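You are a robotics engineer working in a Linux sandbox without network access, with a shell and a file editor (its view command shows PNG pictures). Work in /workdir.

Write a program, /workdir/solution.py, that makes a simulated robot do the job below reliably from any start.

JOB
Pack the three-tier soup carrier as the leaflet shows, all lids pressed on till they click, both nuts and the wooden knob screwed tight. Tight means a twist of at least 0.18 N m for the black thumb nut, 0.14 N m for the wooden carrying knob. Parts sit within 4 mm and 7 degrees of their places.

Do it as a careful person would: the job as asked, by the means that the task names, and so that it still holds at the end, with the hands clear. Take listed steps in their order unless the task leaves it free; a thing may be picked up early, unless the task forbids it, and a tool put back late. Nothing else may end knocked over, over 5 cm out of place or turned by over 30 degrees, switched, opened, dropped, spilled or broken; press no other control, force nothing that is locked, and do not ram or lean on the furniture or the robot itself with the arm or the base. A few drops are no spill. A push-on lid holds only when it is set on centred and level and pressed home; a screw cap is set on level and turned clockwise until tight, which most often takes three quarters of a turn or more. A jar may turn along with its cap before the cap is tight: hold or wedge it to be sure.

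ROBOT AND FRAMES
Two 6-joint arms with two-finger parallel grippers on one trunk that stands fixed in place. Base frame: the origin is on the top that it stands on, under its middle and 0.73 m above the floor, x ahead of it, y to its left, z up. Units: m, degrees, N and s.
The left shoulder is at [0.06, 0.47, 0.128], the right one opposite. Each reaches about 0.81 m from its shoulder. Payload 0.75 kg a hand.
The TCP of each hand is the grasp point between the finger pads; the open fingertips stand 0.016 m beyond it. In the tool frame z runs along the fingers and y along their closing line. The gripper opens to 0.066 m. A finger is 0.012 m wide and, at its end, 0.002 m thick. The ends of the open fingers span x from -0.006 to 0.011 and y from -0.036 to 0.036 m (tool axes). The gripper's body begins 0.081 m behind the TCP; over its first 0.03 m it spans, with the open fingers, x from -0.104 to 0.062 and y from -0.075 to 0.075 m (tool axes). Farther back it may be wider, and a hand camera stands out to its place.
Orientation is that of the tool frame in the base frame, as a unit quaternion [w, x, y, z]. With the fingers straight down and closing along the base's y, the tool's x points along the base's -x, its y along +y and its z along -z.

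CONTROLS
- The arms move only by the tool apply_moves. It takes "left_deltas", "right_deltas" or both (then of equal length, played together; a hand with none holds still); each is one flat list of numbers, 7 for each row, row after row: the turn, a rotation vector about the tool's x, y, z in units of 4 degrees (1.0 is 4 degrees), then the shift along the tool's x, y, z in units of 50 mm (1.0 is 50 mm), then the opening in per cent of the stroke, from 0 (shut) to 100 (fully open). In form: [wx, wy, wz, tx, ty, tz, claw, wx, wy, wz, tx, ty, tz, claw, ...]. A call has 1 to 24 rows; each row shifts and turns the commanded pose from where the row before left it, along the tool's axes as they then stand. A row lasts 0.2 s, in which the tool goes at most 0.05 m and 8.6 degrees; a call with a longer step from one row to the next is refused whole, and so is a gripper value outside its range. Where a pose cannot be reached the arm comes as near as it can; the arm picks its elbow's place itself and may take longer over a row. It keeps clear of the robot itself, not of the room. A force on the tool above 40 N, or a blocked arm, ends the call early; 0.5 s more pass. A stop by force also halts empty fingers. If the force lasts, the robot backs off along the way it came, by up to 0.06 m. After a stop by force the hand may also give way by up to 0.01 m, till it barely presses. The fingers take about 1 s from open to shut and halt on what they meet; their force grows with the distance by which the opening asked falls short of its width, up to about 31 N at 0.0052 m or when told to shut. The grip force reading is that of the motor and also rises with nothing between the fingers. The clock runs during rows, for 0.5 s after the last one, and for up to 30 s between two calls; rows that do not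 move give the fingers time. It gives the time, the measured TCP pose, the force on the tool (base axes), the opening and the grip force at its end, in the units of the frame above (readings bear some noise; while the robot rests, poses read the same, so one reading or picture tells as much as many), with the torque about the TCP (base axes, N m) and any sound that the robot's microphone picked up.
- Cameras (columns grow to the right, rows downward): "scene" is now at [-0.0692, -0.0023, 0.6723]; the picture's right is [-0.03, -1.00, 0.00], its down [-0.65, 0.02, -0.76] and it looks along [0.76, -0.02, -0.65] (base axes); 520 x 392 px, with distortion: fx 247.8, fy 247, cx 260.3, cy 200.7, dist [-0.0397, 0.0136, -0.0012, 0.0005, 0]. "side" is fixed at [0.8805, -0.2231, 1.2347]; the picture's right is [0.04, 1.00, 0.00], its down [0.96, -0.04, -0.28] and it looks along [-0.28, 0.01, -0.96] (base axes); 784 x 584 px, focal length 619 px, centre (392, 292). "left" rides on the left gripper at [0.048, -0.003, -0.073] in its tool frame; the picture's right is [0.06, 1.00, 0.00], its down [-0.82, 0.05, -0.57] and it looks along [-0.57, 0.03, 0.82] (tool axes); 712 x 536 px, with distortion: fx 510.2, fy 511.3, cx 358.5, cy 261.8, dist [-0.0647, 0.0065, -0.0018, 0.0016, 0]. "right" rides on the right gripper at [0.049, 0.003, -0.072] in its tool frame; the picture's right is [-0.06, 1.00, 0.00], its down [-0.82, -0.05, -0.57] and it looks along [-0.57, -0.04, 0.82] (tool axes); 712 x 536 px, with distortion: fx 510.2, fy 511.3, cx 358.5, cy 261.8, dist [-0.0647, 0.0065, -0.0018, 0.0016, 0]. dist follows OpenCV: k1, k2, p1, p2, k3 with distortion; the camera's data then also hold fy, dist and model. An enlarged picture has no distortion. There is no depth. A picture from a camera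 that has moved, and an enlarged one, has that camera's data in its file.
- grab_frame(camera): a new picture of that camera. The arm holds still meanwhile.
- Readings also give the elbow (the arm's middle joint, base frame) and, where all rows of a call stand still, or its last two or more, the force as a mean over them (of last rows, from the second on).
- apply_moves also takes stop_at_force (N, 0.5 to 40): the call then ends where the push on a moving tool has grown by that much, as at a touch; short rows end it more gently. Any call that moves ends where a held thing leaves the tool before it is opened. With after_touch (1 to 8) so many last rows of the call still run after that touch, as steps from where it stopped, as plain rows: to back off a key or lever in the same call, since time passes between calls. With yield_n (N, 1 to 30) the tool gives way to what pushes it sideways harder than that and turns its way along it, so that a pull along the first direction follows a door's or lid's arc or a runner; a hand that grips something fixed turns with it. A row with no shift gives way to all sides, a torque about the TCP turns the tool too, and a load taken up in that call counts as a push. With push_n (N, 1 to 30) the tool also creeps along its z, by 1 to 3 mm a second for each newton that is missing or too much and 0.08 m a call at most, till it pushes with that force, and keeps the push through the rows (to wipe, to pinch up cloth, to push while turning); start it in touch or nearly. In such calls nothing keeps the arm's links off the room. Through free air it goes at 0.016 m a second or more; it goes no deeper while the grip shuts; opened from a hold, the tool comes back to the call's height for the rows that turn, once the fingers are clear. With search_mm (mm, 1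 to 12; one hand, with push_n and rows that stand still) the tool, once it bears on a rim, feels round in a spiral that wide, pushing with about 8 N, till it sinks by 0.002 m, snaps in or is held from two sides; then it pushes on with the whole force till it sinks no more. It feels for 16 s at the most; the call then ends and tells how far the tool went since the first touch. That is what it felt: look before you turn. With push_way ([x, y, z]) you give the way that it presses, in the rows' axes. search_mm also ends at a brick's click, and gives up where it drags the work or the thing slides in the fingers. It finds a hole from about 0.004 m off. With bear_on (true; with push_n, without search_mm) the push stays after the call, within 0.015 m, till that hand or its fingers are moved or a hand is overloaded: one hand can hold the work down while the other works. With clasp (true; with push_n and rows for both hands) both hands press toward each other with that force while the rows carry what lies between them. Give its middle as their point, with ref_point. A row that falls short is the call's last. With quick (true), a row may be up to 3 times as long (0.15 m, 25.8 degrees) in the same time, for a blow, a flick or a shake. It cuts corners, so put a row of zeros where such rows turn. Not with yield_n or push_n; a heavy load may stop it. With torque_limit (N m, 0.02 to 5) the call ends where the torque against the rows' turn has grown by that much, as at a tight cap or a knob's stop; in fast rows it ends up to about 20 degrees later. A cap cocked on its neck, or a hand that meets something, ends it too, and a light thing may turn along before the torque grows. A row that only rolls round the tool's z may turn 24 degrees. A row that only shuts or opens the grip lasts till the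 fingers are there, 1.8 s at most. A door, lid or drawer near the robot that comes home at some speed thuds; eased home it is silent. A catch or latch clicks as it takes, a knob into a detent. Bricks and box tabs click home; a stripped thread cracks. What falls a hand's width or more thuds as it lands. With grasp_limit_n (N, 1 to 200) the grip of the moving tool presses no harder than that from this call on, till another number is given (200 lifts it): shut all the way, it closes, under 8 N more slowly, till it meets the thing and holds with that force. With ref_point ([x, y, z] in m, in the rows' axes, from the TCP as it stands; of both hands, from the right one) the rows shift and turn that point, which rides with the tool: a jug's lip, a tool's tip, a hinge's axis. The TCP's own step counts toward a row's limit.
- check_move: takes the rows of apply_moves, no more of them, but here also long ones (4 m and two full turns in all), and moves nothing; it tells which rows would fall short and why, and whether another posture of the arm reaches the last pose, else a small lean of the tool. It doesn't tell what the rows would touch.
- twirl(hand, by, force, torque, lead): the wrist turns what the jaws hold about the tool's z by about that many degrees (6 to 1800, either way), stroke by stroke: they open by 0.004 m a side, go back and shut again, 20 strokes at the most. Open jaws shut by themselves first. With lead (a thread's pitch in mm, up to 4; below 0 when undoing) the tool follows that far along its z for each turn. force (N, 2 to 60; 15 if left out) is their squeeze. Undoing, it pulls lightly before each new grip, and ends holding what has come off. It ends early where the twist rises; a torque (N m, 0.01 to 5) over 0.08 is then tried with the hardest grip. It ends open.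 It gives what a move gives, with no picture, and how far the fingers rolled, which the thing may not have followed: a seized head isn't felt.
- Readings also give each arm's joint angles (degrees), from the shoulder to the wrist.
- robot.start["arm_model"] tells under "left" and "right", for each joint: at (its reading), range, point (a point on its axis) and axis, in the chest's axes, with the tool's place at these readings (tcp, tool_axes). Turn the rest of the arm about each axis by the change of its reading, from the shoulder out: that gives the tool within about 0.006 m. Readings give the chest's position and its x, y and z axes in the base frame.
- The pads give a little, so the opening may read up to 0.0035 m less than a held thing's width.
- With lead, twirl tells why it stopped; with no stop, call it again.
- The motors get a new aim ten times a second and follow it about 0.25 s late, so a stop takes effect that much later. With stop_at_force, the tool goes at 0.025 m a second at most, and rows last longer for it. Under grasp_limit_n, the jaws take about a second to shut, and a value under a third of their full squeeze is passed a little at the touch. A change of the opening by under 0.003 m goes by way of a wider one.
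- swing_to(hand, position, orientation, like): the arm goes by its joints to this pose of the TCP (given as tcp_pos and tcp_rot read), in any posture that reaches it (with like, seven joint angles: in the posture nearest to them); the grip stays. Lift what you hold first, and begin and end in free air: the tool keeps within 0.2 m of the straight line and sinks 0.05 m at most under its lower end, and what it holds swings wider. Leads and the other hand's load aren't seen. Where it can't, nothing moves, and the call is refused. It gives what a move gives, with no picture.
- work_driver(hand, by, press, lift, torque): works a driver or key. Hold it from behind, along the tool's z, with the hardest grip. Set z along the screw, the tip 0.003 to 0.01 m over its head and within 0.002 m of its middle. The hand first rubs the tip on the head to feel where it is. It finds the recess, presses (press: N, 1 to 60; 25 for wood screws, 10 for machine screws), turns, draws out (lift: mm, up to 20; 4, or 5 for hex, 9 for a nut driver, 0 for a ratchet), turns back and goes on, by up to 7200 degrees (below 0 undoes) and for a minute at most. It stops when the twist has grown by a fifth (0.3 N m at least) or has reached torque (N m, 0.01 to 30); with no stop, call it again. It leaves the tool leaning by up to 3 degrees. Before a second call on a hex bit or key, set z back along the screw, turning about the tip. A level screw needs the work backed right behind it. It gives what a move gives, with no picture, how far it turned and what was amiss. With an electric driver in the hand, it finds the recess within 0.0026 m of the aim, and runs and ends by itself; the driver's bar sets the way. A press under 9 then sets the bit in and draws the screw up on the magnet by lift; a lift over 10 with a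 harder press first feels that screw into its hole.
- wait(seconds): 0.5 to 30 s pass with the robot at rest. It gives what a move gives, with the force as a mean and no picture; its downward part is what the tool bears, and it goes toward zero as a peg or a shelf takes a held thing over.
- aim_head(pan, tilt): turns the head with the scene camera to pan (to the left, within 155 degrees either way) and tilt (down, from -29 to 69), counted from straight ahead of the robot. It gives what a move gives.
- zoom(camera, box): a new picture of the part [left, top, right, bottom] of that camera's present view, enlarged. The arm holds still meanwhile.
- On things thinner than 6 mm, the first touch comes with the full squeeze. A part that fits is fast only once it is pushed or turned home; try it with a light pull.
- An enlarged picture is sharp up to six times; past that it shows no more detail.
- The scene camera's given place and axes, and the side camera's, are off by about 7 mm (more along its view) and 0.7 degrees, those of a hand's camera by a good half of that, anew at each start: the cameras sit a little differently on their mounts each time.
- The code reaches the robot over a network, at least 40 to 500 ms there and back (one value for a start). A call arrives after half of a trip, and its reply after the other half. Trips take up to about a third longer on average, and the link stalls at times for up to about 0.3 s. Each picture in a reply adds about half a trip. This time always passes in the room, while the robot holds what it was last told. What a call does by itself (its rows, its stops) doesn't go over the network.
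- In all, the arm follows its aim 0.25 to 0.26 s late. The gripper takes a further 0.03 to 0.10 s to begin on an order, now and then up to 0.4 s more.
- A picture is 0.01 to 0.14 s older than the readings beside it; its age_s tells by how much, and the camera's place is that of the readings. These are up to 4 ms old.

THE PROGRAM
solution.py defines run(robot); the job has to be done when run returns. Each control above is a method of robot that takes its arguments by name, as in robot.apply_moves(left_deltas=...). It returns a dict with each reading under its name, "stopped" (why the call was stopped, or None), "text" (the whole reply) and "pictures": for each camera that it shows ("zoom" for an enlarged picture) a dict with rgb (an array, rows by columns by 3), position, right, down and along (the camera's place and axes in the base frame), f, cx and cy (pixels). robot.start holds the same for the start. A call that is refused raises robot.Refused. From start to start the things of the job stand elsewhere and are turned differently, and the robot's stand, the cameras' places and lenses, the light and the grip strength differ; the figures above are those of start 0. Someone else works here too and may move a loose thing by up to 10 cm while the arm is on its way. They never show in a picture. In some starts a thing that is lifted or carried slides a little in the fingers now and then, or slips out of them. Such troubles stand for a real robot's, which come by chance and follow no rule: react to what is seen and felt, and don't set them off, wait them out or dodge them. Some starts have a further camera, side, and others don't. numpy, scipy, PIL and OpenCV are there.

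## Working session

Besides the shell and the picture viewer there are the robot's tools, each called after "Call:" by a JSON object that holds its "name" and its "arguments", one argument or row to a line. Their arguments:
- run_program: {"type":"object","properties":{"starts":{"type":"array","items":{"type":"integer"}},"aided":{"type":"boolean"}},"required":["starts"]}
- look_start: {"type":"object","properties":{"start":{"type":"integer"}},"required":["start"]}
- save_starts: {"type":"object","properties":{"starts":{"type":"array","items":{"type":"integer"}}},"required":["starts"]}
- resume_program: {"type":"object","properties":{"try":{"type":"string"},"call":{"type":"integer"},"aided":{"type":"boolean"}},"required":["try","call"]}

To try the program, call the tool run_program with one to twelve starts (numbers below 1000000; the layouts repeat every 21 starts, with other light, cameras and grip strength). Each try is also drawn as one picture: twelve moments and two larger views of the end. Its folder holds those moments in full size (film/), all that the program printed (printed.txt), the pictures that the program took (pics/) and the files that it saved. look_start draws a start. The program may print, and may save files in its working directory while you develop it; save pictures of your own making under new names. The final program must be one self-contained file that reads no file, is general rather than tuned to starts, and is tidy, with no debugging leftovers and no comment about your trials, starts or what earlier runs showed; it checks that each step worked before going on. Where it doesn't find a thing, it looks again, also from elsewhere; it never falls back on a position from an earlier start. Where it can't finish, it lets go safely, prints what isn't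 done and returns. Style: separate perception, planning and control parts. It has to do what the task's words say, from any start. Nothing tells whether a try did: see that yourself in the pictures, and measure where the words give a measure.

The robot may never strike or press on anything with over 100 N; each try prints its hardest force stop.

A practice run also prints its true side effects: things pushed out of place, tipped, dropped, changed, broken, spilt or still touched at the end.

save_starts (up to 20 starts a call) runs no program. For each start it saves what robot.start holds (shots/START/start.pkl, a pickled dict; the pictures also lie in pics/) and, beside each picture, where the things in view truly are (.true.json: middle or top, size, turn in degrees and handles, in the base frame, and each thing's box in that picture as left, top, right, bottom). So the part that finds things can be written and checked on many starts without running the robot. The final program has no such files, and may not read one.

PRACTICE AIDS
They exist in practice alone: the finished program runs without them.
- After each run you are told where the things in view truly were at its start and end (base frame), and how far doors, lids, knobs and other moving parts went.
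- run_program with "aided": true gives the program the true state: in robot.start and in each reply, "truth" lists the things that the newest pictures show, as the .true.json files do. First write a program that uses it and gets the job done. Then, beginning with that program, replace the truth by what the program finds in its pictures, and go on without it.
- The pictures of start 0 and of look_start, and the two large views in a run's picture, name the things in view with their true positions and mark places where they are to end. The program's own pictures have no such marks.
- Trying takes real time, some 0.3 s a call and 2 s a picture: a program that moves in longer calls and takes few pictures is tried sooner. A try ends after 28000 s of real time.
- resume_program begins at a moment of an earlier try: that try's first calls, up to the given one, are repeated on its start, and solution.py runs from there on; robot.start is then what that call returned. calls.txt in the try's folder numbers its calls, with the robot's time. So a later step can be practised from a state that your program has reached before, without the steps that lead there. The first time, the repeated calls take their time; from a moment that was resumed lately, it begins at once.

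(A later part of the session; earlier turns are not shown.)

```bash
cd /workdir && cat src/i_control.py src/j_looking.py
```

```text
from h_grips import *

# =============================================================================
# Control: the calls to the robot, and the soft joints
# =============================================================================

JOINT_SIGNS = {"left": np.array([-1, 1, 1, -1, 1, -1]), "right": np.ones(6)}
GIVE = np.array([0.2, 0.134, 0.102, 0.7, 0.9, 1.5]) * DEG
FRICTION = np.array([0.13, 0.18, 0.1, 0.15, 0.17, 0.19]) * DEG
LOADED_FRICTION = np.array([0, 0.074, 0.066, 0, 0, 0]) * DEG
JOINT_LEVERS = np.array([0.55, 0.55, 0.35, 0.2, 0.2, 0.08])
ROW_SHIFT, ROW_TURN, MOST_ROWS = 0.033, 6 * DEG, 24


def read_joints(reading, side, chain):
    """The joint angles that best agree with the rounded readings of joints, tool and elbow."""
    q = np.delete(reading[f"{side}_joint angles"], 2) * DEG * JOINT_SIGNS[side]
    read = make_pose(reading[f"{side}_tcp_pos"], Rotation.from_quat(np.roll(reading[f"{side}_tcp_rot"], -1)).as_matrix())
    tool, points, axes = chain.links(q)
    elbow = np.c_[np.cross(axes[:2], points[2] - points[0]).T, np.zeros((3, 4))]
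    weights = np.repeat([10, 0.7, 10], 3)
    slopes = np.vstack([chain.jacobian(q), elbow]) * weights[:, None]
    misses = np.r_[difference(read, tool), reading[f"{side}_elbow"] - points[2]] * weights
    return q + np.linalg.solve(slopes.T @ slopes + np.eye(6), slopes.T @ misses)


class Hand:
    """One arm with its gripper: what it was last told, and what it holds."""

    def __init__(self, side, arm):
        self.side, self.arm, self.held, self.grip = side, arm, None, None
        self.aim, self.aim_known, self.opening = arm.q, False, FULL_OPENING

    @property
    def load(self):
        return self.held and (self.held.kind, self.held.relative)

    def lead(self, q, ways=0, push=(0, 0, 0)):
        """The aim that brings the joints, moving these ways, to q, with the tool pushing with that force."""
        torques = self.arm.chain.weight_torques(q, self.arm.load) - push @ self.arm.chain.jacobian(q)[:3]
        return q + ways * (FRICTION + LOADED_FRICTION * np.abs(torques)) - GIVE * torques

    def leads(self, postures):
        """The aims that take the joints through the postures and leave them at ease in the last."""
        steps = np.diff([self.arm.q, *postures], axis=0)
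        ways = np.sign(steps) * (np.abs(steps) * JOINT_LEVERS > 0.03 * np.max(np.abs(steps) * JOINT_LEVERS, 1)[:, None])
        aims = [self.lead(q, way) for q, way in zip(postures, ways)]
        return [*aims, aims[-1], self.lead(postures[-1])]

    def rows(self, aims):
        tools = [self.arm.chain.tool(aim) for aim in (self.aim, *aims)]
        steps = [inverse(before) @ after for before, after in zip(tools, tools[1:])]
        claw = min(100 * self.opening / FULL_OPENING, 100)
        return np.ravel([[*rotation_vector(step[:3, :3]) / (4 * DEG), *step[:3, 3] / 0.05, claw] for step in steps]).round(7).tolist()

    def efforts(self, path):
        """How many rows each step of a joint path takes at full speed."""
        tools = [self.arm.chain.tool(q) for q in path]
        changes = np.array([difference(*pair) for pair in zip(tools[1:], tools)])
        turns = np.maximum(norm(changes[:, 3:]), np.abs(np.diff(path, axis=0)).max(1) / 1.5)
        return np.maximum(norm(changes[:, :3]) / ROW_SHIFT, turns / ROW_TURN) + 1e-6


def paced(paths, speed):
    """Yields pieces of the hands' joint paths, row by row, that each start and end gently and fit in one call."""
    marks = np.r_[0, np.cumsum(np.max([hand.efforts(path) for hand, path in paths.items()], 0))] / speed
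    pieces = int(np.ceil(marks[-1] / 18))
    for count in itertools.count(2):
        steps = np.minimum(np.minimum(np.arange(count), np.arange(count)[::-1]) * 0.28 + 0.16, 1)
        if steps.sum() >= marks[-1] / pieces:
            break
    for piece in range(pieces):
        at = (piece + np.cumsum(steps) / steps.sum()) * marks[-1] / pieces
        yield {hand: list(np.transpose([np.interp(at, marks, joint) for joint in path.T])) for hand, path in paths.items()}


class Driver:
    """Makes the calls to the robot, and keeps the world's arms up to date with its readings."""

    def __init__(self, robot):
        self.robot, self.reading, self.clicks = robot, robot.start, 0
        arms, cameras = {}, {"scene": Camera("scene", None)}
        for side in SIDES:
            chain = Chain(np.add(self.reading["chest position"], self.reading["arm_model"][side]["point"][1]))
            arms[side] = ArmModel(chain, read_joints(self.reading, side, chain))
            mount = inverse(arms[side].pose) @ read_camera_pose(robot.grab_frame(camera=side)["pictures"][side])
            cameras[side] = Camera(side, mount, arms[side])
        self.world = World(arms, cameras)
        self.hands = {arm: Hand(side, arm) for side, arm in arms.items()}

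    def call(self, name, **arguments):
        try:
            reply = getattr(self.robot, name)(**arguments)
        except self.robot.Refused as refusal:
            raise Unable(f"the robot refused: {refusal}") from None
        self.clicks += any("heard" in line and ("snap" in line or "click" in line) for line in reply["text"].splitlines())
        if "clock" in reply:
            self.reading = reply
            for side, arm in self.world.arms.items():
                self.world.filter.move(arm, read_joints(reply, side, arm.chain), reply[f"{side}_opening"])
        return reply

    def play(self, aims, **options):
        """Sends each hand's aims as rows; returns why the call was stopped, or None."""
        stopped = self.call("apply_moves", **{f"{hand.side}_deltas": hand.rows(aims[hand]) for hand in aims}, **options)["stopped"]
        for hand in aims:
            hand.aim, hand.aim_known = (hand.arm.q, False) if stopped else (aims[hand][-1], hand.aim_known)
        return stopped

    def play_through(self, aims, **options):
        if stopped := self.play(aims, **options):
            raise Unable(stopped)

    def swing(self, hand, aim):
        """Gives the joints a new aim nearby. They keep to it more closely than to that of rows."""
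        tool = hand.arm.chain.tool(aim)
        reply = self.call("swing_to", hand=hand.side, position=tool[:3, 3].tolist(),
                          orientation=np.roll(Rotation.from_matrix(tool[:3, :3]).as_quat(), 1).tolist(),
                          like=list(self.reading[f"{hand.side}_joint angles"]))
        hand.aim, hand.aim_known = (hand.arm.q, False) if reply["stopped"] else (aim, True)

    def fix_aim(self, hand):
        """Tells the arm to stay where it is, which makes its commanded pose known."""
        self.swing(hand, hand.lead(hand.arm.q))

    def follow(self, legs, speed=1.0):
        """Moves through legs, each of which holds a joint path for the same hands."""
        batches = []
        for piece in (piece for paths in legs for piece in paced(paths, speed)):
            if batches and all(len(batches[-1][hand]) + len(piece[hand]) + 2 <= MOST_ROWS for hand in piece):
                batches[-1] = {hand: batches[-1][hand] + piece[hand] for hand in piece}
            else:
                batches.append(piece)
        for batch in batches:
            self.play_through({hand: hand.leads(postures) for hand, postures in batch.items()})

    def slide(self, hand, tool, speed=0.5):
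        """Takes the tool straight to a pose."""
        path = line(hand.arm, tool)
        if path is None:
            raise Unable("the way is out of reach")
        self.follow([{hand: path}], speed)

    def lift(self, hand, height):
        """Takes the tool straight up to a height, or as near to it as the arm reaches."""
        if not hand.aim_known:
            self.fix_aim(hand)
        for rise in np.arange(height - hand.arm.pose[2, 3], 2 * MM, -4 * MM):
            if (path := line(hand.arm, shifted(hand.arm.pose, rise * UP))) is not None:
                return self.follow([{hand: path}], 0.4)

    def travel(self, hand, tool):
        """Takes the tool to a pose, clear of everything."""
        if not hand.aim_known:
            self.fix_aim(hand)
        q = hand.arm.joints(tool)
        if q is None:
            raise Unable("the place is out of reach")
        if np.abs(q - hand.arm.q).max() < DEG:
            return
        paths = route(Room(self.world, hand.arm), hand.arm.q, q, max(hand.opening, hand.arm.opening), hand.load)
        self.follow([{hand: path} for path in paths], 0.6 if hand.held and hand.held.kind.mass > 0.1 else 1.0)

    def settle(self, hand, tool, points, across, upward=1.4 * MM, attempts=14):
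        """Nudges the joints until some points, given in the tool frame, are about where that pose has them."""
        arm, goal = hand.arm, hand.arm.joints(tool)
        if goal is None:
            raise Unable("the place is out of reach")
        extra = np.zeros((3, 6))
        for attempt in range(attempts):
            misses = (apply(arm.pose, points) - apply(tool, points)) / [across, across, upward]
            if max(norm(misses[:, :2]).max(), np.abs(misses[:, 2]).max()) < 1 + 0.06 * attempt:
                break
            ways = (np.sign(goal - arm.q) * (np.abs(goal - arm.q) * JOINT_LEVERS > 0.3 * MM)).astype(int)
            self.swing(hand, hand.lead(goal, 0.95 * ways) + extra[ways, range(6)])
            extra[ways, range(6)] += np.clip(0.25 * (goal - arm.q), -0.1 * DEG, 0.1 * DEG) * np.abs(ways)

    def sink(self, hand, depth):
        """Lowers or raises the tool by the shoulder alone, which leaves the other joints stuck where they are."""
        self.swing(hand, hand.lead(hand.arm.lowered(hand.arm.q, depth), np.sign(depth) * SHOULDER))

    def relax(self, hands):
        self.play_through({hand: [hand.lead(hand.arm.q)] * 2 for hand in hands})

    def push(self, hand, force):
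        """Presses straight down with that force."""
        self.swing(hand, hand.lead(hand.arm.q, SHOULDER, -UP * force))

    def roll(self, hand, angle, pace, **options):
        """Turns the wrist about the tool's z, by pace a row at the most; returns why it was stopped, or None."""
        count = int(abs(angle) / pace) + 1
        return self.play({hand: [hand.aim + WRIST_ROLL * angle * (row + 1) / count for row in range(count)]}, **options)

    def set_fingers(self, hands, opening, squeeze=200):
        for hand in hands:
            hand.opening = opening
        self.play_through({hand: [hand.aim] * 2 for hand in hands}, grasp_limit_n=squeeze)
from i_control import *

# =============================================================================
# Control: looking
# =============================================================================

HEAD_TILT = 48
# The middles and half widths of the parts of the table of which the head takes enlarged pictures.
TILES = (((0.57, 0.33), 0.25), ((0.57, 0), 0.23), ((0.57, -0.33), 0.25), ((0.31, 0.3), 0.26), ((0.31, -0.3), 0.26))
# Where the right hand goes for the survey and where it looks from there; the left one mirrors it.
LOOKOUTS = (((0.32, -0.42), (0.43, -0.46)), ((0.445, -0.436), (0.62, -0.42)), ((0.5, -0.35), (0.42, -0.15)),
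            ((0.43, -0.28), (0.62, -0.18)), ((0.45, -0.2), (0.5, -0.4)), ((0.33, -0.17), (0.6, 0.0)),
            ((0.32, -0.21), (0.4, -0.05)), ((0.29, -0.34), (0.33, -0.28)))
LOOKOUT_HEIGHT = 0.26


def lookout(place, target):
    """The tool pose over a place from which the hand's camera looks at a spot of the table."""
    way = np.subtract(target, place)
    pitch = np.arctan2(norm(way) + 0.048, LOOKOUT_HEIGHT + 0.073) - CAMERA_PITCH
    return make_pose([*place, LOOKOUT_HEIGHT], rot_z(np.arctan2(way[1], way[0])) @ rot_y(np.pi - pitch))


def own_lookout(hand, place, target):
    """The right hand's lookout, or its mirror image for the left."""
    return lookout(*np.multiply([place, target], [1, -np.sign(hand.arm.chain.shoulder[1])]))


def lookouts_on(hand, spot):
    """Yields lookouts on a spot of the table from the hand's side, the steepest first."""
    shoulder = hand.arm.chain.shoulder[:2]
    for back, turn in itertools.product((0.1, 0.18, 0.26), (0, 0.3, -0.3)):
        reach = np.clip(norm(spot - shoulder) - back, 0.25, 0.52)
        yield lookout(shoulder + rot_z(turn)[:2, :2] @ unit(spot - shoulder) * reach, spot)


class Looker:
    """Takes pictures, from wherever they are needed, and hands them to the world."""

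    def __init__(self, driver):
        self.driver, self.world, self.busy, self.strays = driver, driver.world, set(), set()
        driver.call("aim_head", pan=0, tilt=HEAD_TILT)
        self.frames = {camera: self.picture(camera) for camera in self.world.cameras.values()}
        self.head = self.world.cameras["scene"]
        self.head.relative = self.frames[self.head].pose

    def picture(self, camera, box=None):
        reply = self.driver.call("zoom", camera=camera.name, box=box) if box else self.driver.call("grab_frame", camera=camera.name)
        picture, arm = reply["pictures"]["zoom" if box else camera.name], camera.parent
        if arm and (q := arm.chain.joints(read_camera_pose(picture) @ inverse(camera.read_mount))) is not None:
            self.world.filter.move(arm, q, arm.opening)
        return View(picture, camera, {side: (arm.q, arm.opening) for side, arm in self.world.arms.items()})

    def preview(self, camera):
        """An old picture of the camera, set to where the camera is now."""
        view = self.frames[camera]
        view.postures = {}
        self.world.enter(view)
        return view

    def close_up(self, camera, middle, half_width):
        view = self.preview(camera)
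        half = view.size / 2 * np.clip(half_width * view.f / view.depth(middle) / view.centre[0], 1 / 6, 1)
        centre = np.clip(view.project(middle), half, view.size - half)
        return self.picture(camera, np.r_[centre - half, centre + half].astype(int).tolist() if half[0] < 0.4 * view.size[0] else None)

    def look(self, thing, hand, all_eyes=False):
        """Looks at a thing and those around it, with the hand's camera or all; tells whether it is as believed."""
        own = self.world.cameras[hand.side]
        confirmed, absent = set(), set()
        for camera in [own, *(other for other in self.frames if other is not own)]:
            wanted = all_eyes or thing not in confirmed
            if camera is own or wanted and self.world.shown_share(self.preview(camera), thing) > 0.1:
                view = self.picture(own) if camera is own else self.close_up(camera, thing.middle, 0.13)
                self.world.enter(view)
                near = [other for other in self.world.known() if other.kind not in (BOARD, LEAFLET, RESTS) and (
                    other is thing or norm(other.middle - thing.middle) < 0.2 and self.world.shown_share(view, other) > 0.06)]
                fits = self.world.observe(view, near)
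                confirmed |= {other for other in near if fits[other].good}
                absent |= {other for other in near if fits[other].absent and not other.parent}
        self.strays = (self.strays | absent) - confirmed
        return thing in confirmed

    def park(self, hand):
        self.driver.travel(hand, own_lookout(hand, (0.35, -0.41), (0.43, -0.1)))
        self.busy.discard(hand)

    def use(self, hand):
        """Gets the other hand out of this one's way."""
        for other in self.busy - {hand}:
            self.park(other)
        self.busy.add(hand)

    def go_to_any(self, hand, poses):
        """Takes the tool to the first of the poses that it can get to; tells whether there was one."""
        for pose in poses:
            with contextlib.suppress(Unable):
                self.driver.travel(hand, pose)
                return True
        return False

    def tour(self):
        """Pictures of the whole table by the hands' cameras."""
        views = []
        for hand in (hand for hand in self.driver.hands.values() if not hand.held):
            self.use(hand)
            views += [self.picture(self.world.cameras[hand.side]) for pair in LOOKOUTS
                      if self.go_to_any(hand, [own_lookout(hand, *pair)])]
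            self.park(hand)
        return views

    def tiles(self):
        return [self.close_up(self.head, np.array([*middle, 0.02]), half_width) for middle, half_width in TILES]

    def seek(self, thing):
        """Seeks a thing all over the table."""
        self.world.complete(self.tour() + self.tiles())
        if not thing.found:
            raise Unable(f"the {thing.name} is nowhere to be seen")

    def find_again(self, thing):
        """Seeks a thing that is not where it was believed to be: near there at first, and then everywhere."""
        middle = thing.middle * [1, 1, 0]
        thing.relative, thing.parent, thing.seated = None, None, False
        self.strays.discard(thing)
        views, spots = [], middle[:2] + grid([-1.5] * 2, [1.5] * 2, 1) * SEARCH_CELL
        for hand in sorted(self.driver.hands.values(), key=lambda hand: norm(hand.arm.chain.shoulder - middle)):
            self.use(hand)
            if self.go_to_any(hand, lookouts_on(hand, middle[:2])):
                views += [self.picture(self.world.cameras[hand.side]), self.close_up(self.head, middle, 0.2)]
                self.world.complete(views, spots)
                if thing.found:
                    return
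        self.seek(thing)

    def survey(self):
        """Looks over the whole table with all cameras, and finds the things on it."""
        for hand in self.driver.hands.values():
            self.driver.lift(hand, LOOKOUT_HEIGHT)
            self.park(hand)
        overview, views = self.picture(self.head), self.tiles()
        spots = grid([0.3, -0.5, -MM], [0.7, 0.5, MM], 0.01)
        self.head.table_colour = table_colour([overview, *views], spots)
        self.world.sketch(overview, views)
        views += self.tour()
        for camera in (self.world.cameras[side] for side in SIDES):
            camera.table_colour = table_colour([view for view in views if view.camera is camera], spots)
        with self.world.looking_back():
            self.world.calibrate(views)
            self.world.review(views)
        self.world.complete(views)
```

```bash
cd /workdir && cat src/k_skills.py src/l_job.py
```

```text
from j_looking import *

# =============================================================================
# Control: taking, placing, pressing and screwing
# =============================================================================

SQUEEZES = {ROLL: 3, POT: 14, PHIAL: 14}
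HOVER, PROBE = 3 * MM, 3.5 * MM
PRESSING_FORCES = (10, 15, 20, 25, 29, 32)
TIGHTENING_TORQUES = {NUT: 0.27, KNOB: 0.22}
THREAD_TURN = 6.1 * 2 * np.pi
SLANT_DRAG = 0.15


def guide_points(thing):
    """The points of a held thing that have to meet their places, in the tool frame."""
    reach = ROD_X * MM if thing.kind.period and thing.kind is not SPOON else 0
    return apply(thing.relative, [[reach, 0, 0], [-reach, 0, 0]])


def height_over(thing, place):
    return (apply(thing.parent.pose, guide_points(thing))[:, 2] - place.pose[2, 3]).max()


def fits_grip(kind, grip, opening):
    """Tells whether shut fingers stand as they do around such a thing."""
    least = 0.6 * grip.width if kind is ROLL else max(grip.width - 6 * MM, 0.4 * grip.width)
    return least < opening < grip.width + 4 * MM


class Worker:
    """The skills of the hands. Each one checks its result, and raises Unable where that is not as it should be."""

    def __init__(self, robot):
        self.driver = Driver(robot)
        self.looker = Looker(self.driver)
        self.world, self.filter, self.hands = self.driver.world, self.driver.world.filter, self.driver.hands

    def check(self, hand, thing, spread, all_eyes=False):
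        """Looks at a thing that may have moved by spread, and then allows for more; tells whether it was found."""
        for stretch in (1, 4):
            self.filter.loosen(thing, stretch * spread)
            if self.looker.look(thing, hand, all_eyes or stretch > 1):
                return True
        return False

    def check_held(self, hand, spread, all_eyes=False):
        if not fits_grip(hand.held.kind, hand.grip, hand.arm.opening) or not self.check(hand, hand.held, spread, all_eyes):
            raise Unable(f"the {hand.held.name} is not in the hand as it should be")

    def check_standing(self, hand, thing, spread, all_eyes=False):
        if not self.check(hand, thing, spread, all_eyes):
            self.looker.strays.add(thing)
        if self.looker.strays:
            raise Unable(f"the {next(iter(self.looker.strays)).name} is not where it was")

    def inspect(self, hand, thing, tool, spread, all_eyes=False):
        """Takes the open hand, turned about as the tool pose, to where it sees a thing well, and checks the thing."""
        hand.opening = FULL_OPENING
        middle = (thing.middle + apply(tool, PAD)) / 2
        self.looker.go_to_any(hand, viewpoints(self.world, hand.arm, middle, thing.kind.shape.radius, tool))
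        self.check_standing(hand, thing, spread, all_eyes)

    def reach_for(self, hand, thing, end, opening):
        """Brings the open fingers down around a thing, with a last look on the way."""
        hand.opening, grip = opening, inverse(thing.pose) @ end.tool
        self.driver.travel(hand, shifted(end.tool, end.rise * UP))
        for rise in (min(end.rise, 0.025), 0):
            tool = shifted(end.tool, apply(thing.pose @ grip, PAD) - apply(end.tool, PAD) + rise * UP)
            self.driver.slide(hand, tool)
            self.driver.settle(hand, tool, [PAD], (1.8 if rise and end.cost < 1.2 else 1.1) * MM)
            if rise and thing.kind in SMALL_KINDS:
                self.check_standing(hand, thing, sigmas(0.3, 0.1, 0.1, 0.1))

    def take(self, move):
        thing, grip, hand = move.thing, move.grip, self.hands[move.arm]
        self.looker.use(hand)
        self.inspect(hand, thing, move.take.tool, sigmas(0.7, 0.1, 0.2, 0.7))
        thing.grips_tried.append(move.way)
        end = plan_end(self.world, hand.arm, thing, likenesses(thing.kind, thing.pose), grip, move.spread)
        self.reach_for(hand, thing, end, grip.width + move.spread)
        self.driver.set_fingers([hand], 0, SQUEEZES.get(thing.kind, 200))
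        if not fits_grip(thing.kind, grip, hand.arm.opening):
            self.driver.set_fingers([hand], grip.width + move.spread)
            raise Unable(f"the fingers missed the {thing.name}")
        self.note_grasp(hand, thing, grip)
        self.driver.lift(hand, end.tool[2, 3] + end.rise)
        self.check_held(hand, sigmas(1.5, 1.5, 3, 3), thing.kind not in SMALL_KINDS)
        return hand

    def note_grasp(self, hand, thing, grip):
        """From now on the thing rides with the hand, drawn to the middle between the fingers."""
        self.filter.attach(thing, hand.arm)
        thing.relative = nearest_likeness(thing.kind, thing.relative, inverse(grip.tool))
        thing.relative = shifted(thing.relative, apply(thing.relative @ grip.tool, PAD) * [0, -1, 0])
        thing.guise = squashed(ROLL, hand.arm.opening) if thing.kind is ROLL else None
        hand.held, hand.grip, thing.seated = thing, grip, False
        hand.arm.load = (thing.kind.mass, apply(thing.relative, thing.kind.shape.middle))

    def note_release(self, hand, base):
        self.filter.attach(hand.held, base)
        hand.held.guise = hand.held = hand.grip = hand.arm.load = None

    def bring_over(self, hand, move):
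        """Takes the held thing to above its goal; returns the end there."""
        thing = hand.held
        poses = likenesses(thing.kind, move.goal, 0 if move.last else move.grip.slouch)
        end = plan_end(self.world, hand.arm, thing, poses, move.grip._replace(tool=inverse(thing.relative)), SPREAD_TO_LEAVE)
        self.driver.travel(hand, shifted(end.tool, end.rise * UP))
        return end

    def hover(self, hand, gate):
        """The tool pose that has the held thing just over a gate."""
        thing, arm = hand.held, hand.arm
        q = arm.joints(nearest_likeness(thing.kind, gate.pose, thing.pose) @ inverse(thing.relative))
        if q is None:
            raise Unable("the place is out of reach")
        return arm.tool(arm.lowered(q, -HOVER))

    def lower(self, hand, place, level):
        """Lowers the held thing to a level above a place, or until it bears on something."""
        for _ in range(2):
            if height_over(hand.held, place) > level + 0.7 * MM:
                self.driver.sink(hand, height_over(hand.held, place) - level)

    def pass_gate(self, hand, gate):
        """Lines the held thing up over an edge and lowers it past; tells whether it went."""
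        thing = hand.held
        self.check_held(hand, sigmas(0.3, 0.3, 0.4, 0.4), True)
        self.driver.settle(hand, self.hover(hand, gate), guide_points(thing), 0.35 * gate.play)
        self.lower(hand, gate, -PROBE)
        self.check_held(hand, sigmas(0.7, 1, 1.5, 1), thing.kind not in SMALL_KINDS)
        if height_over(thing, gate) + thing.kind.foot * tilt_of(inverse(gate.pose) @ thing.pose) < -0.3 * PROBE:
            return True
        self.driver.sink(hand, height_over(thing, gate) - HOVER - MM)
        self.filter.loosen(gate.base, sigmas(0.5, 0.05, 0.1, 0.1))
        return False

    def insert(self, hand, seat, drop):
        """Lowers the held thing through the gates of its seat, to drop above it."""
        thing = hand.held
        self.check_held(hand, sigmas(1, 1, 1.5, 1.5), True)
        if any(seat.base.rides_on(stray) for stray in self.looker.strays):
            raise Unable("the carrier is not where it was")
        for gate in seat.gates:
            if gate.pose[2, 3] > seat.pose[2, 3] + drop + MM:
                self.driver.slide(hand, shifted(self.hover(hand, gate), HOVER * UP))
                if not any(self.pass_gate(hand, gate) for _ in range(7)):
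                    raise Unable(f"the {thing.name} does not go in")
        tool = shifted(nearest_likeness(thing.kind, seat.pose, thing.pose), drop * UP) @ inverse(thing.relative)
        if hand.arm.pose[2, 3] > tool[2, 3] + 0.035:
            self.driver.slide(hand, shifted(tool, HOVER * UP), 0.35)
        if seat.proud:
            self.lower(hand, seat, seat.proud - 0.5 * MM)
        else:
            self.driver.settle(hand, tool, guide_points(thing), min(seat.play, 0.8 * MM if thing.kind is ROLL else 1), MM, 8 if drop else 2)

    def approach(self, thing):
        """Brings a hand to where it can press or turn a part home; returns it with its grip and end."""
        cost, arm, grip, end = best_fastening(self.world, thing.kind, thing.pose)
        if cost == np.inf:
            raise Unable(f"no hand can fasten the {thing.name}")
        hand = self.hands[arm]
        if hand not in self.looker.busy:
            self.looker.use(hand)
            self.inspect(hand, thing, end.tool, sigmas(0.3, 0.3, 0.3, 0.3))
        hand.opening = grip.width + SPREAD_TO_TWIST if grip.width else 4 * MM
        self.driver.travel(hand, shifted(end.tool, end.rise * UP))
        self.driver.slide(hand, end.tool)
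        return hand, grip, end

    def withdraw(self, hand, end, seat):
        """Takes the hand off a part that it has fastened, and looks how that sits."""
        self.driver.lift(hand, end.tool[2, 3] + end.rise)
        self.filter.loosen(self.world.of(FRAME)[0], sigmas(0.5, 0.01, 0.01, 0.3))
        self.inspect(hand, seat.part, end.tool, sigmas(1, 1.5, 1.5, 1), True)

    def press(self, seat):
        """Presses a lid with the fingertips, ever harder until it clicks."""
        lid, clicks = seat.part, self.driver.clicks
        hand, _, end = self.approach(lid)
        self.driver.settle(hand, end.tool, [TIP], 1.2 * MM)
        self.driver.sink(hand, 5 * MM)
        for force in PRESSING_FORCES:
            if self.driver.clicks == clicks:
                self.driver.push(hand, force)
        if self.driver.clicks > clicks:
            lid.relative = make_pose([*lid.relative[:2, 3], seat.relative[2, 3]])
        self.driver.fix_aim(hand)
        self.withdraw(hand, end, seat)

    def stroke(self, hand, thing, grip, tool, span, squeeze, torque, pace):
        """Grips a screwed part anew, turns it over a span of the wrist's roll or up to a torque, and lets go.

        Returns how far the wrist rolled, and whether it was the torque that stopped it.
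        """
        start = tool @ make_pose(axes=rot_z(span[0]))
        if (q := hand.arm.joints(start)) is None:
            raise Unable("the place is out of reach")
        self.driver.roll(hand, q[5] - hand.arm.q[5], 20 * DEG)
        self.driver.settle(hand, start, [PAD], MM)
        self.driver.set_fingers([hand], 0, squeeze)
        gripped, before = fits_grip(thing.kind, grip, hand.arm.opening), hand.arm.q[5]
        if gripped:
            self.driver.sink(hand, MM)
            stopped = self.driver.roll(hand, min(span[1] - span[0], (MOST_ROWS - 1) * pace), pace, torque_limit=torque)
        self.driver.set_fingers([hand], grip.width + SPREAD_TO_TWIST)
        if not gripped:
            raise Unable(f"the fingers missed the {thing.name}")
        if stopped:
            self.driver.fix_aim(hand)
        return hand.arm.q[5] - before, "torque" in (stopped or "")

    def screw(self, seat):
        """Runs a nut or the knob down with a light grip and tightens it with a hard one; tells whether it is tight."""
        thing = seat.part
        hand, grip, end = self.approach(thing)
        offset, room = end.tool[:3, 3] - thing.pose[:3, 3], Room(self.world, hand.arm)
        drag = np.sin(tilt_of(end.tool)) * SLANT_DRAG
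        turned = stops = 0
        while stops < 3 and turned < 1.6 * THREAD_TURN:
            tool = make_pose(thing.pose[:3, 3] + offset, end.tool[:3, :3])
            span = stroke_range(room, tool, hand.opening, 0.1 if turned < np.pi or stops else 0.25)
            if stops or turned > 1.25 * THREAD_TURN:
                effort = (200, TIGHTENING_TORQUES[thing.kind] + 2 * drag, (2 if stops else 8) * DEG)
            else:
                effort = (14, 0.1 + drag, 13.5 * DEG)
            rolled, stopped = self.stroke(hand, thing, grip, tool, np.clip(span, -25 * DEG, 25 * DEG) if stops else span, *effort)
            turned, stops = turned + max(rolled, 10 * DEG), (stops + 1) * stopped
            self.filter.loosen(self.world.of(FRAME)[0], sigmas(0.6, 0.01, 0.01, 0.4))
            self.check_standing(hand, thing, sigmas(0.2, 0.7, 0.7, 0.1))
        self.driver.roll(hand, hand.arm.joints(end.tool)[5] - hand.arm.q[5], 20 * DEG)
        self.withdraw(hand, end, seat)
        return seat.holds_part()

    def let_go(self, hand, end, place, base=None):
        """Leaves the held thing at a place, and checks how it has come to rest."""
        thing = hand.held
        self.driver.set_fingers([hand], hand.grip.width + SPREAD_TO_LEAVE)
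        self.note_release(hand, base)
        pose = make_pose([*thing.pose[:2, 3], place[2, 3]], nearest_likeness(thing.kind, place, thing.pose)[:3, :3])
        thing.relative = inverse(base.pose) @ pose if base else pose
        self.driver.lift(hand, end.tool[2, 3] + end.rise)
        self.inspect(hand, thing, end.tool, sigmas(1.5, 1, 1.5, 1.5), True)

    def put_down(self, hand, end):
        """Sets the held thing down at a resting place."""
        thing = hand.held
        goal = end.tool @ thing.relative
        self.driver.travel(hand, shifted(end.tool, end.rise * UP))
        self.check(hand, thing, sigmas(1, 1, 1.5, 1.5))
        self.driver.slide(hand, shifted(goal, -0.5 * MM * UP) @ inverse(thing.relative), 0.35)
        slouch = hand.grip.slouch
        self.let_go(hand, end, shifted(goal @ make_pose(axes=rot_y(-slouch)), -UP * thing.kind.foot * np.sin(slouch)))

    def carry(self, frame, station):
        """Lifts the frame by its rods with both hands, and sets it down at the station."""
        grips = {self.hands[arm]: grip for arm, grip in plan_carry(self.world, frame, station).items()}
        self.looker.busy = set(grips)
        for hand, grip in grips.items():
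            self.inspect(hand, frame, frame.pose @ grip.tool, sigmas(0.7, 0.1, 0.05, 0.7))
        for hand, grip in grips.items():
            self.reach_for(hand, frame, End(0, frame.pose @ grip.tool, ROD_RISE), 0.035)
        try:
            self.driver.set_fingers(grips, 0)
            if not all(fits_grip(FRAME, grip, hand.arm.opening) for hand, grip in grips.items()):
                raise Unable("the fingers missed the frame")
            legs = carrying_legs(grips, frame.pose, station)
            for hand in grips:
                hand.arm.load = (FRAME.mass / 2, PAD)
            self.driver.follow(legs, 0.35)
            frame.relative = station
        finally:
            for hand in grips:
                hand.arm.load = None
            self.driver.relax(grips)
            self.driver.set_fingers(grips, 0.04)
        for hand in grips:
            self.driver.lift(hand, hand.arm.pose[2, 3] + ROD_RISE)
        for hand, grip in grips.items():
            self.inspect(hand, frame, frame.pose @ grip.tool, sigmas(2, 0.1, 0.05, 1.5))

    def recover(self):
        """After a mishap: frees the hands, and finds whatever has strayed."""
        for hand in self.looker.busy:
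            if hand.held and not fits_grip(hand.held.kind, hand.grip, hand.arm.opening):
                self.looker.strays.add(hand.held)
                hand.opening = hand.grip.width + SPREAD_TO_LEAVE
                self.note_release(hand, None)
            self.driver.lift(hand, hand.arm.pose[2, 3] + clearing_rise(Room(self.world, hand.arm), hand.load))
            if hand.held:
                self.put_down(hand, plan_rest(self.world, hand.arm, hand.held, hand.grip._replace(tool=inverse(hand.held.relative))))
        while self.looker.strays:
            self.looker.find_again(next(iter(self.looker.strays)))
from k_skills import *

# =============================================================================
# The job
# =============================================================================

TRIES = 12


class Job:
    """Sets the frame where the hands can work in it, and packs it step by step."""

    def __init__(self, robot):
        self.worker = Worker(robot)
        self.world = self.worker.world
        self.frame = self.world.of(FRAME)[0]
        self.plan, self.seats = None, []

    def persist(self, step, *arguments):
        """Repeats a step until it tells that it is done, recovering from mishaps on the way."""
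        trouble = None
        for _ in range(TRIES):
            try:
                if trouble:
                    self.worker.recover()
                    trouble = None
                if step(*arguments):
                    return
            except Unable as mishap:
                trouble = mishap
        raise trouble or Unable("it does not come right")

    def set_aside(self, thing):
        move = plan_move(self.world, thing, self.plan.finishes[thing.kind], self.plan.reserved)
        hand = self.worker.take(move)
        self.worker.put_down(hand, self.worker.bring_over(hand, move))
        return True

    def move_frame(self):
        for thing in self.world.of(*SMALL_KINDS):
            if thing.found and self.plan.in_the_way(thing):
                self.persist(self.set_aside, thing)
        self.worker.carry(self.frame, self.plan.station)
        return True

    def choose_part(self, kind):
        """A loose part of a kind, if possible one that is easy to take."""
        if not loose(self.world, kind):
            self.worker.looker.seek(next(thing for thing in self.world.of(kind) if not thing.found))
        things = loose(self.world, kind)
        return next((thing for thing in things[:-1] if first_stop(self.world, thing).costs.min() < 5), things[-1])

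    def bring(self, seat):
        """Makes one move of a part toward its seat."""
        thing = seat.part = seat.part if seat.part and seat.part.found else self.choose_part(seat.kind)
        move = plan_move(self.world, thing, last_stop(rooms_without(self.world, thing), seat))
        drop = move.goal[2, 3] - seat.pose[2, 3]
        hand = self.worker.take(move)
        end = self.worker.bring_over(hand, move)
        if move.last:
            self.worker.insert(hand, seat, drop)
            self.worker.let_go(hand, end, shifted(seat.pose, seat.proud * UP), seat.base)
        else:
            self.worker.put_down(hand, end)

    def fill(self, seat, clicks):
        """Does the next thing that a seat needs; tells whether it needs no more."""
        clicked = seat.kind in (POT_LID, STEEL_LID) and self.worker.driver.clicks > clicks
        if clicked or not seat.proud and seat.holds_part():
            return True
        if not seat.holds_part(seat.proud):
            if seat.part and seat.part.parent is seat.base:
                seat.tolerance = min(seat.tolerance + 0.4 * MM, 3.8 * MM)
            self.bring(seat)
        elif seat.kind in (NUT, KNOB):
            return self.worker.screw(seat)
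        else:
            self.worker.press(seat)
        return False

    def run(self):
        self.worker.looker.survey()
        self.mark('surveyed')
        self.go_on()

    def go_on(self):
        if not self.plan:
            self.plan = plan_station(self.world)
            for thing in self.plan.early:
                self.persist(self.set_aside, thing)
            self.persist(self.move_frame)
            for thing in self.plan.late:
                if thing not in self.plan.early:
                    self.persist(self.set_aside, thing)
            self.mark('carried')
        for number, seat in enumerate(leaflet_seats(self.frame)):
            if number < len(self.seats):
                seat.part = self.seats[number].part
                continue
            self.persist(self.fill, seat, self.worker.driver.clicks)
            self.world.note_seated(seat.part, seat.relative)
            self.seats.append(seat)
            self.mark('done')

    def mark(self, name):
        pass
```

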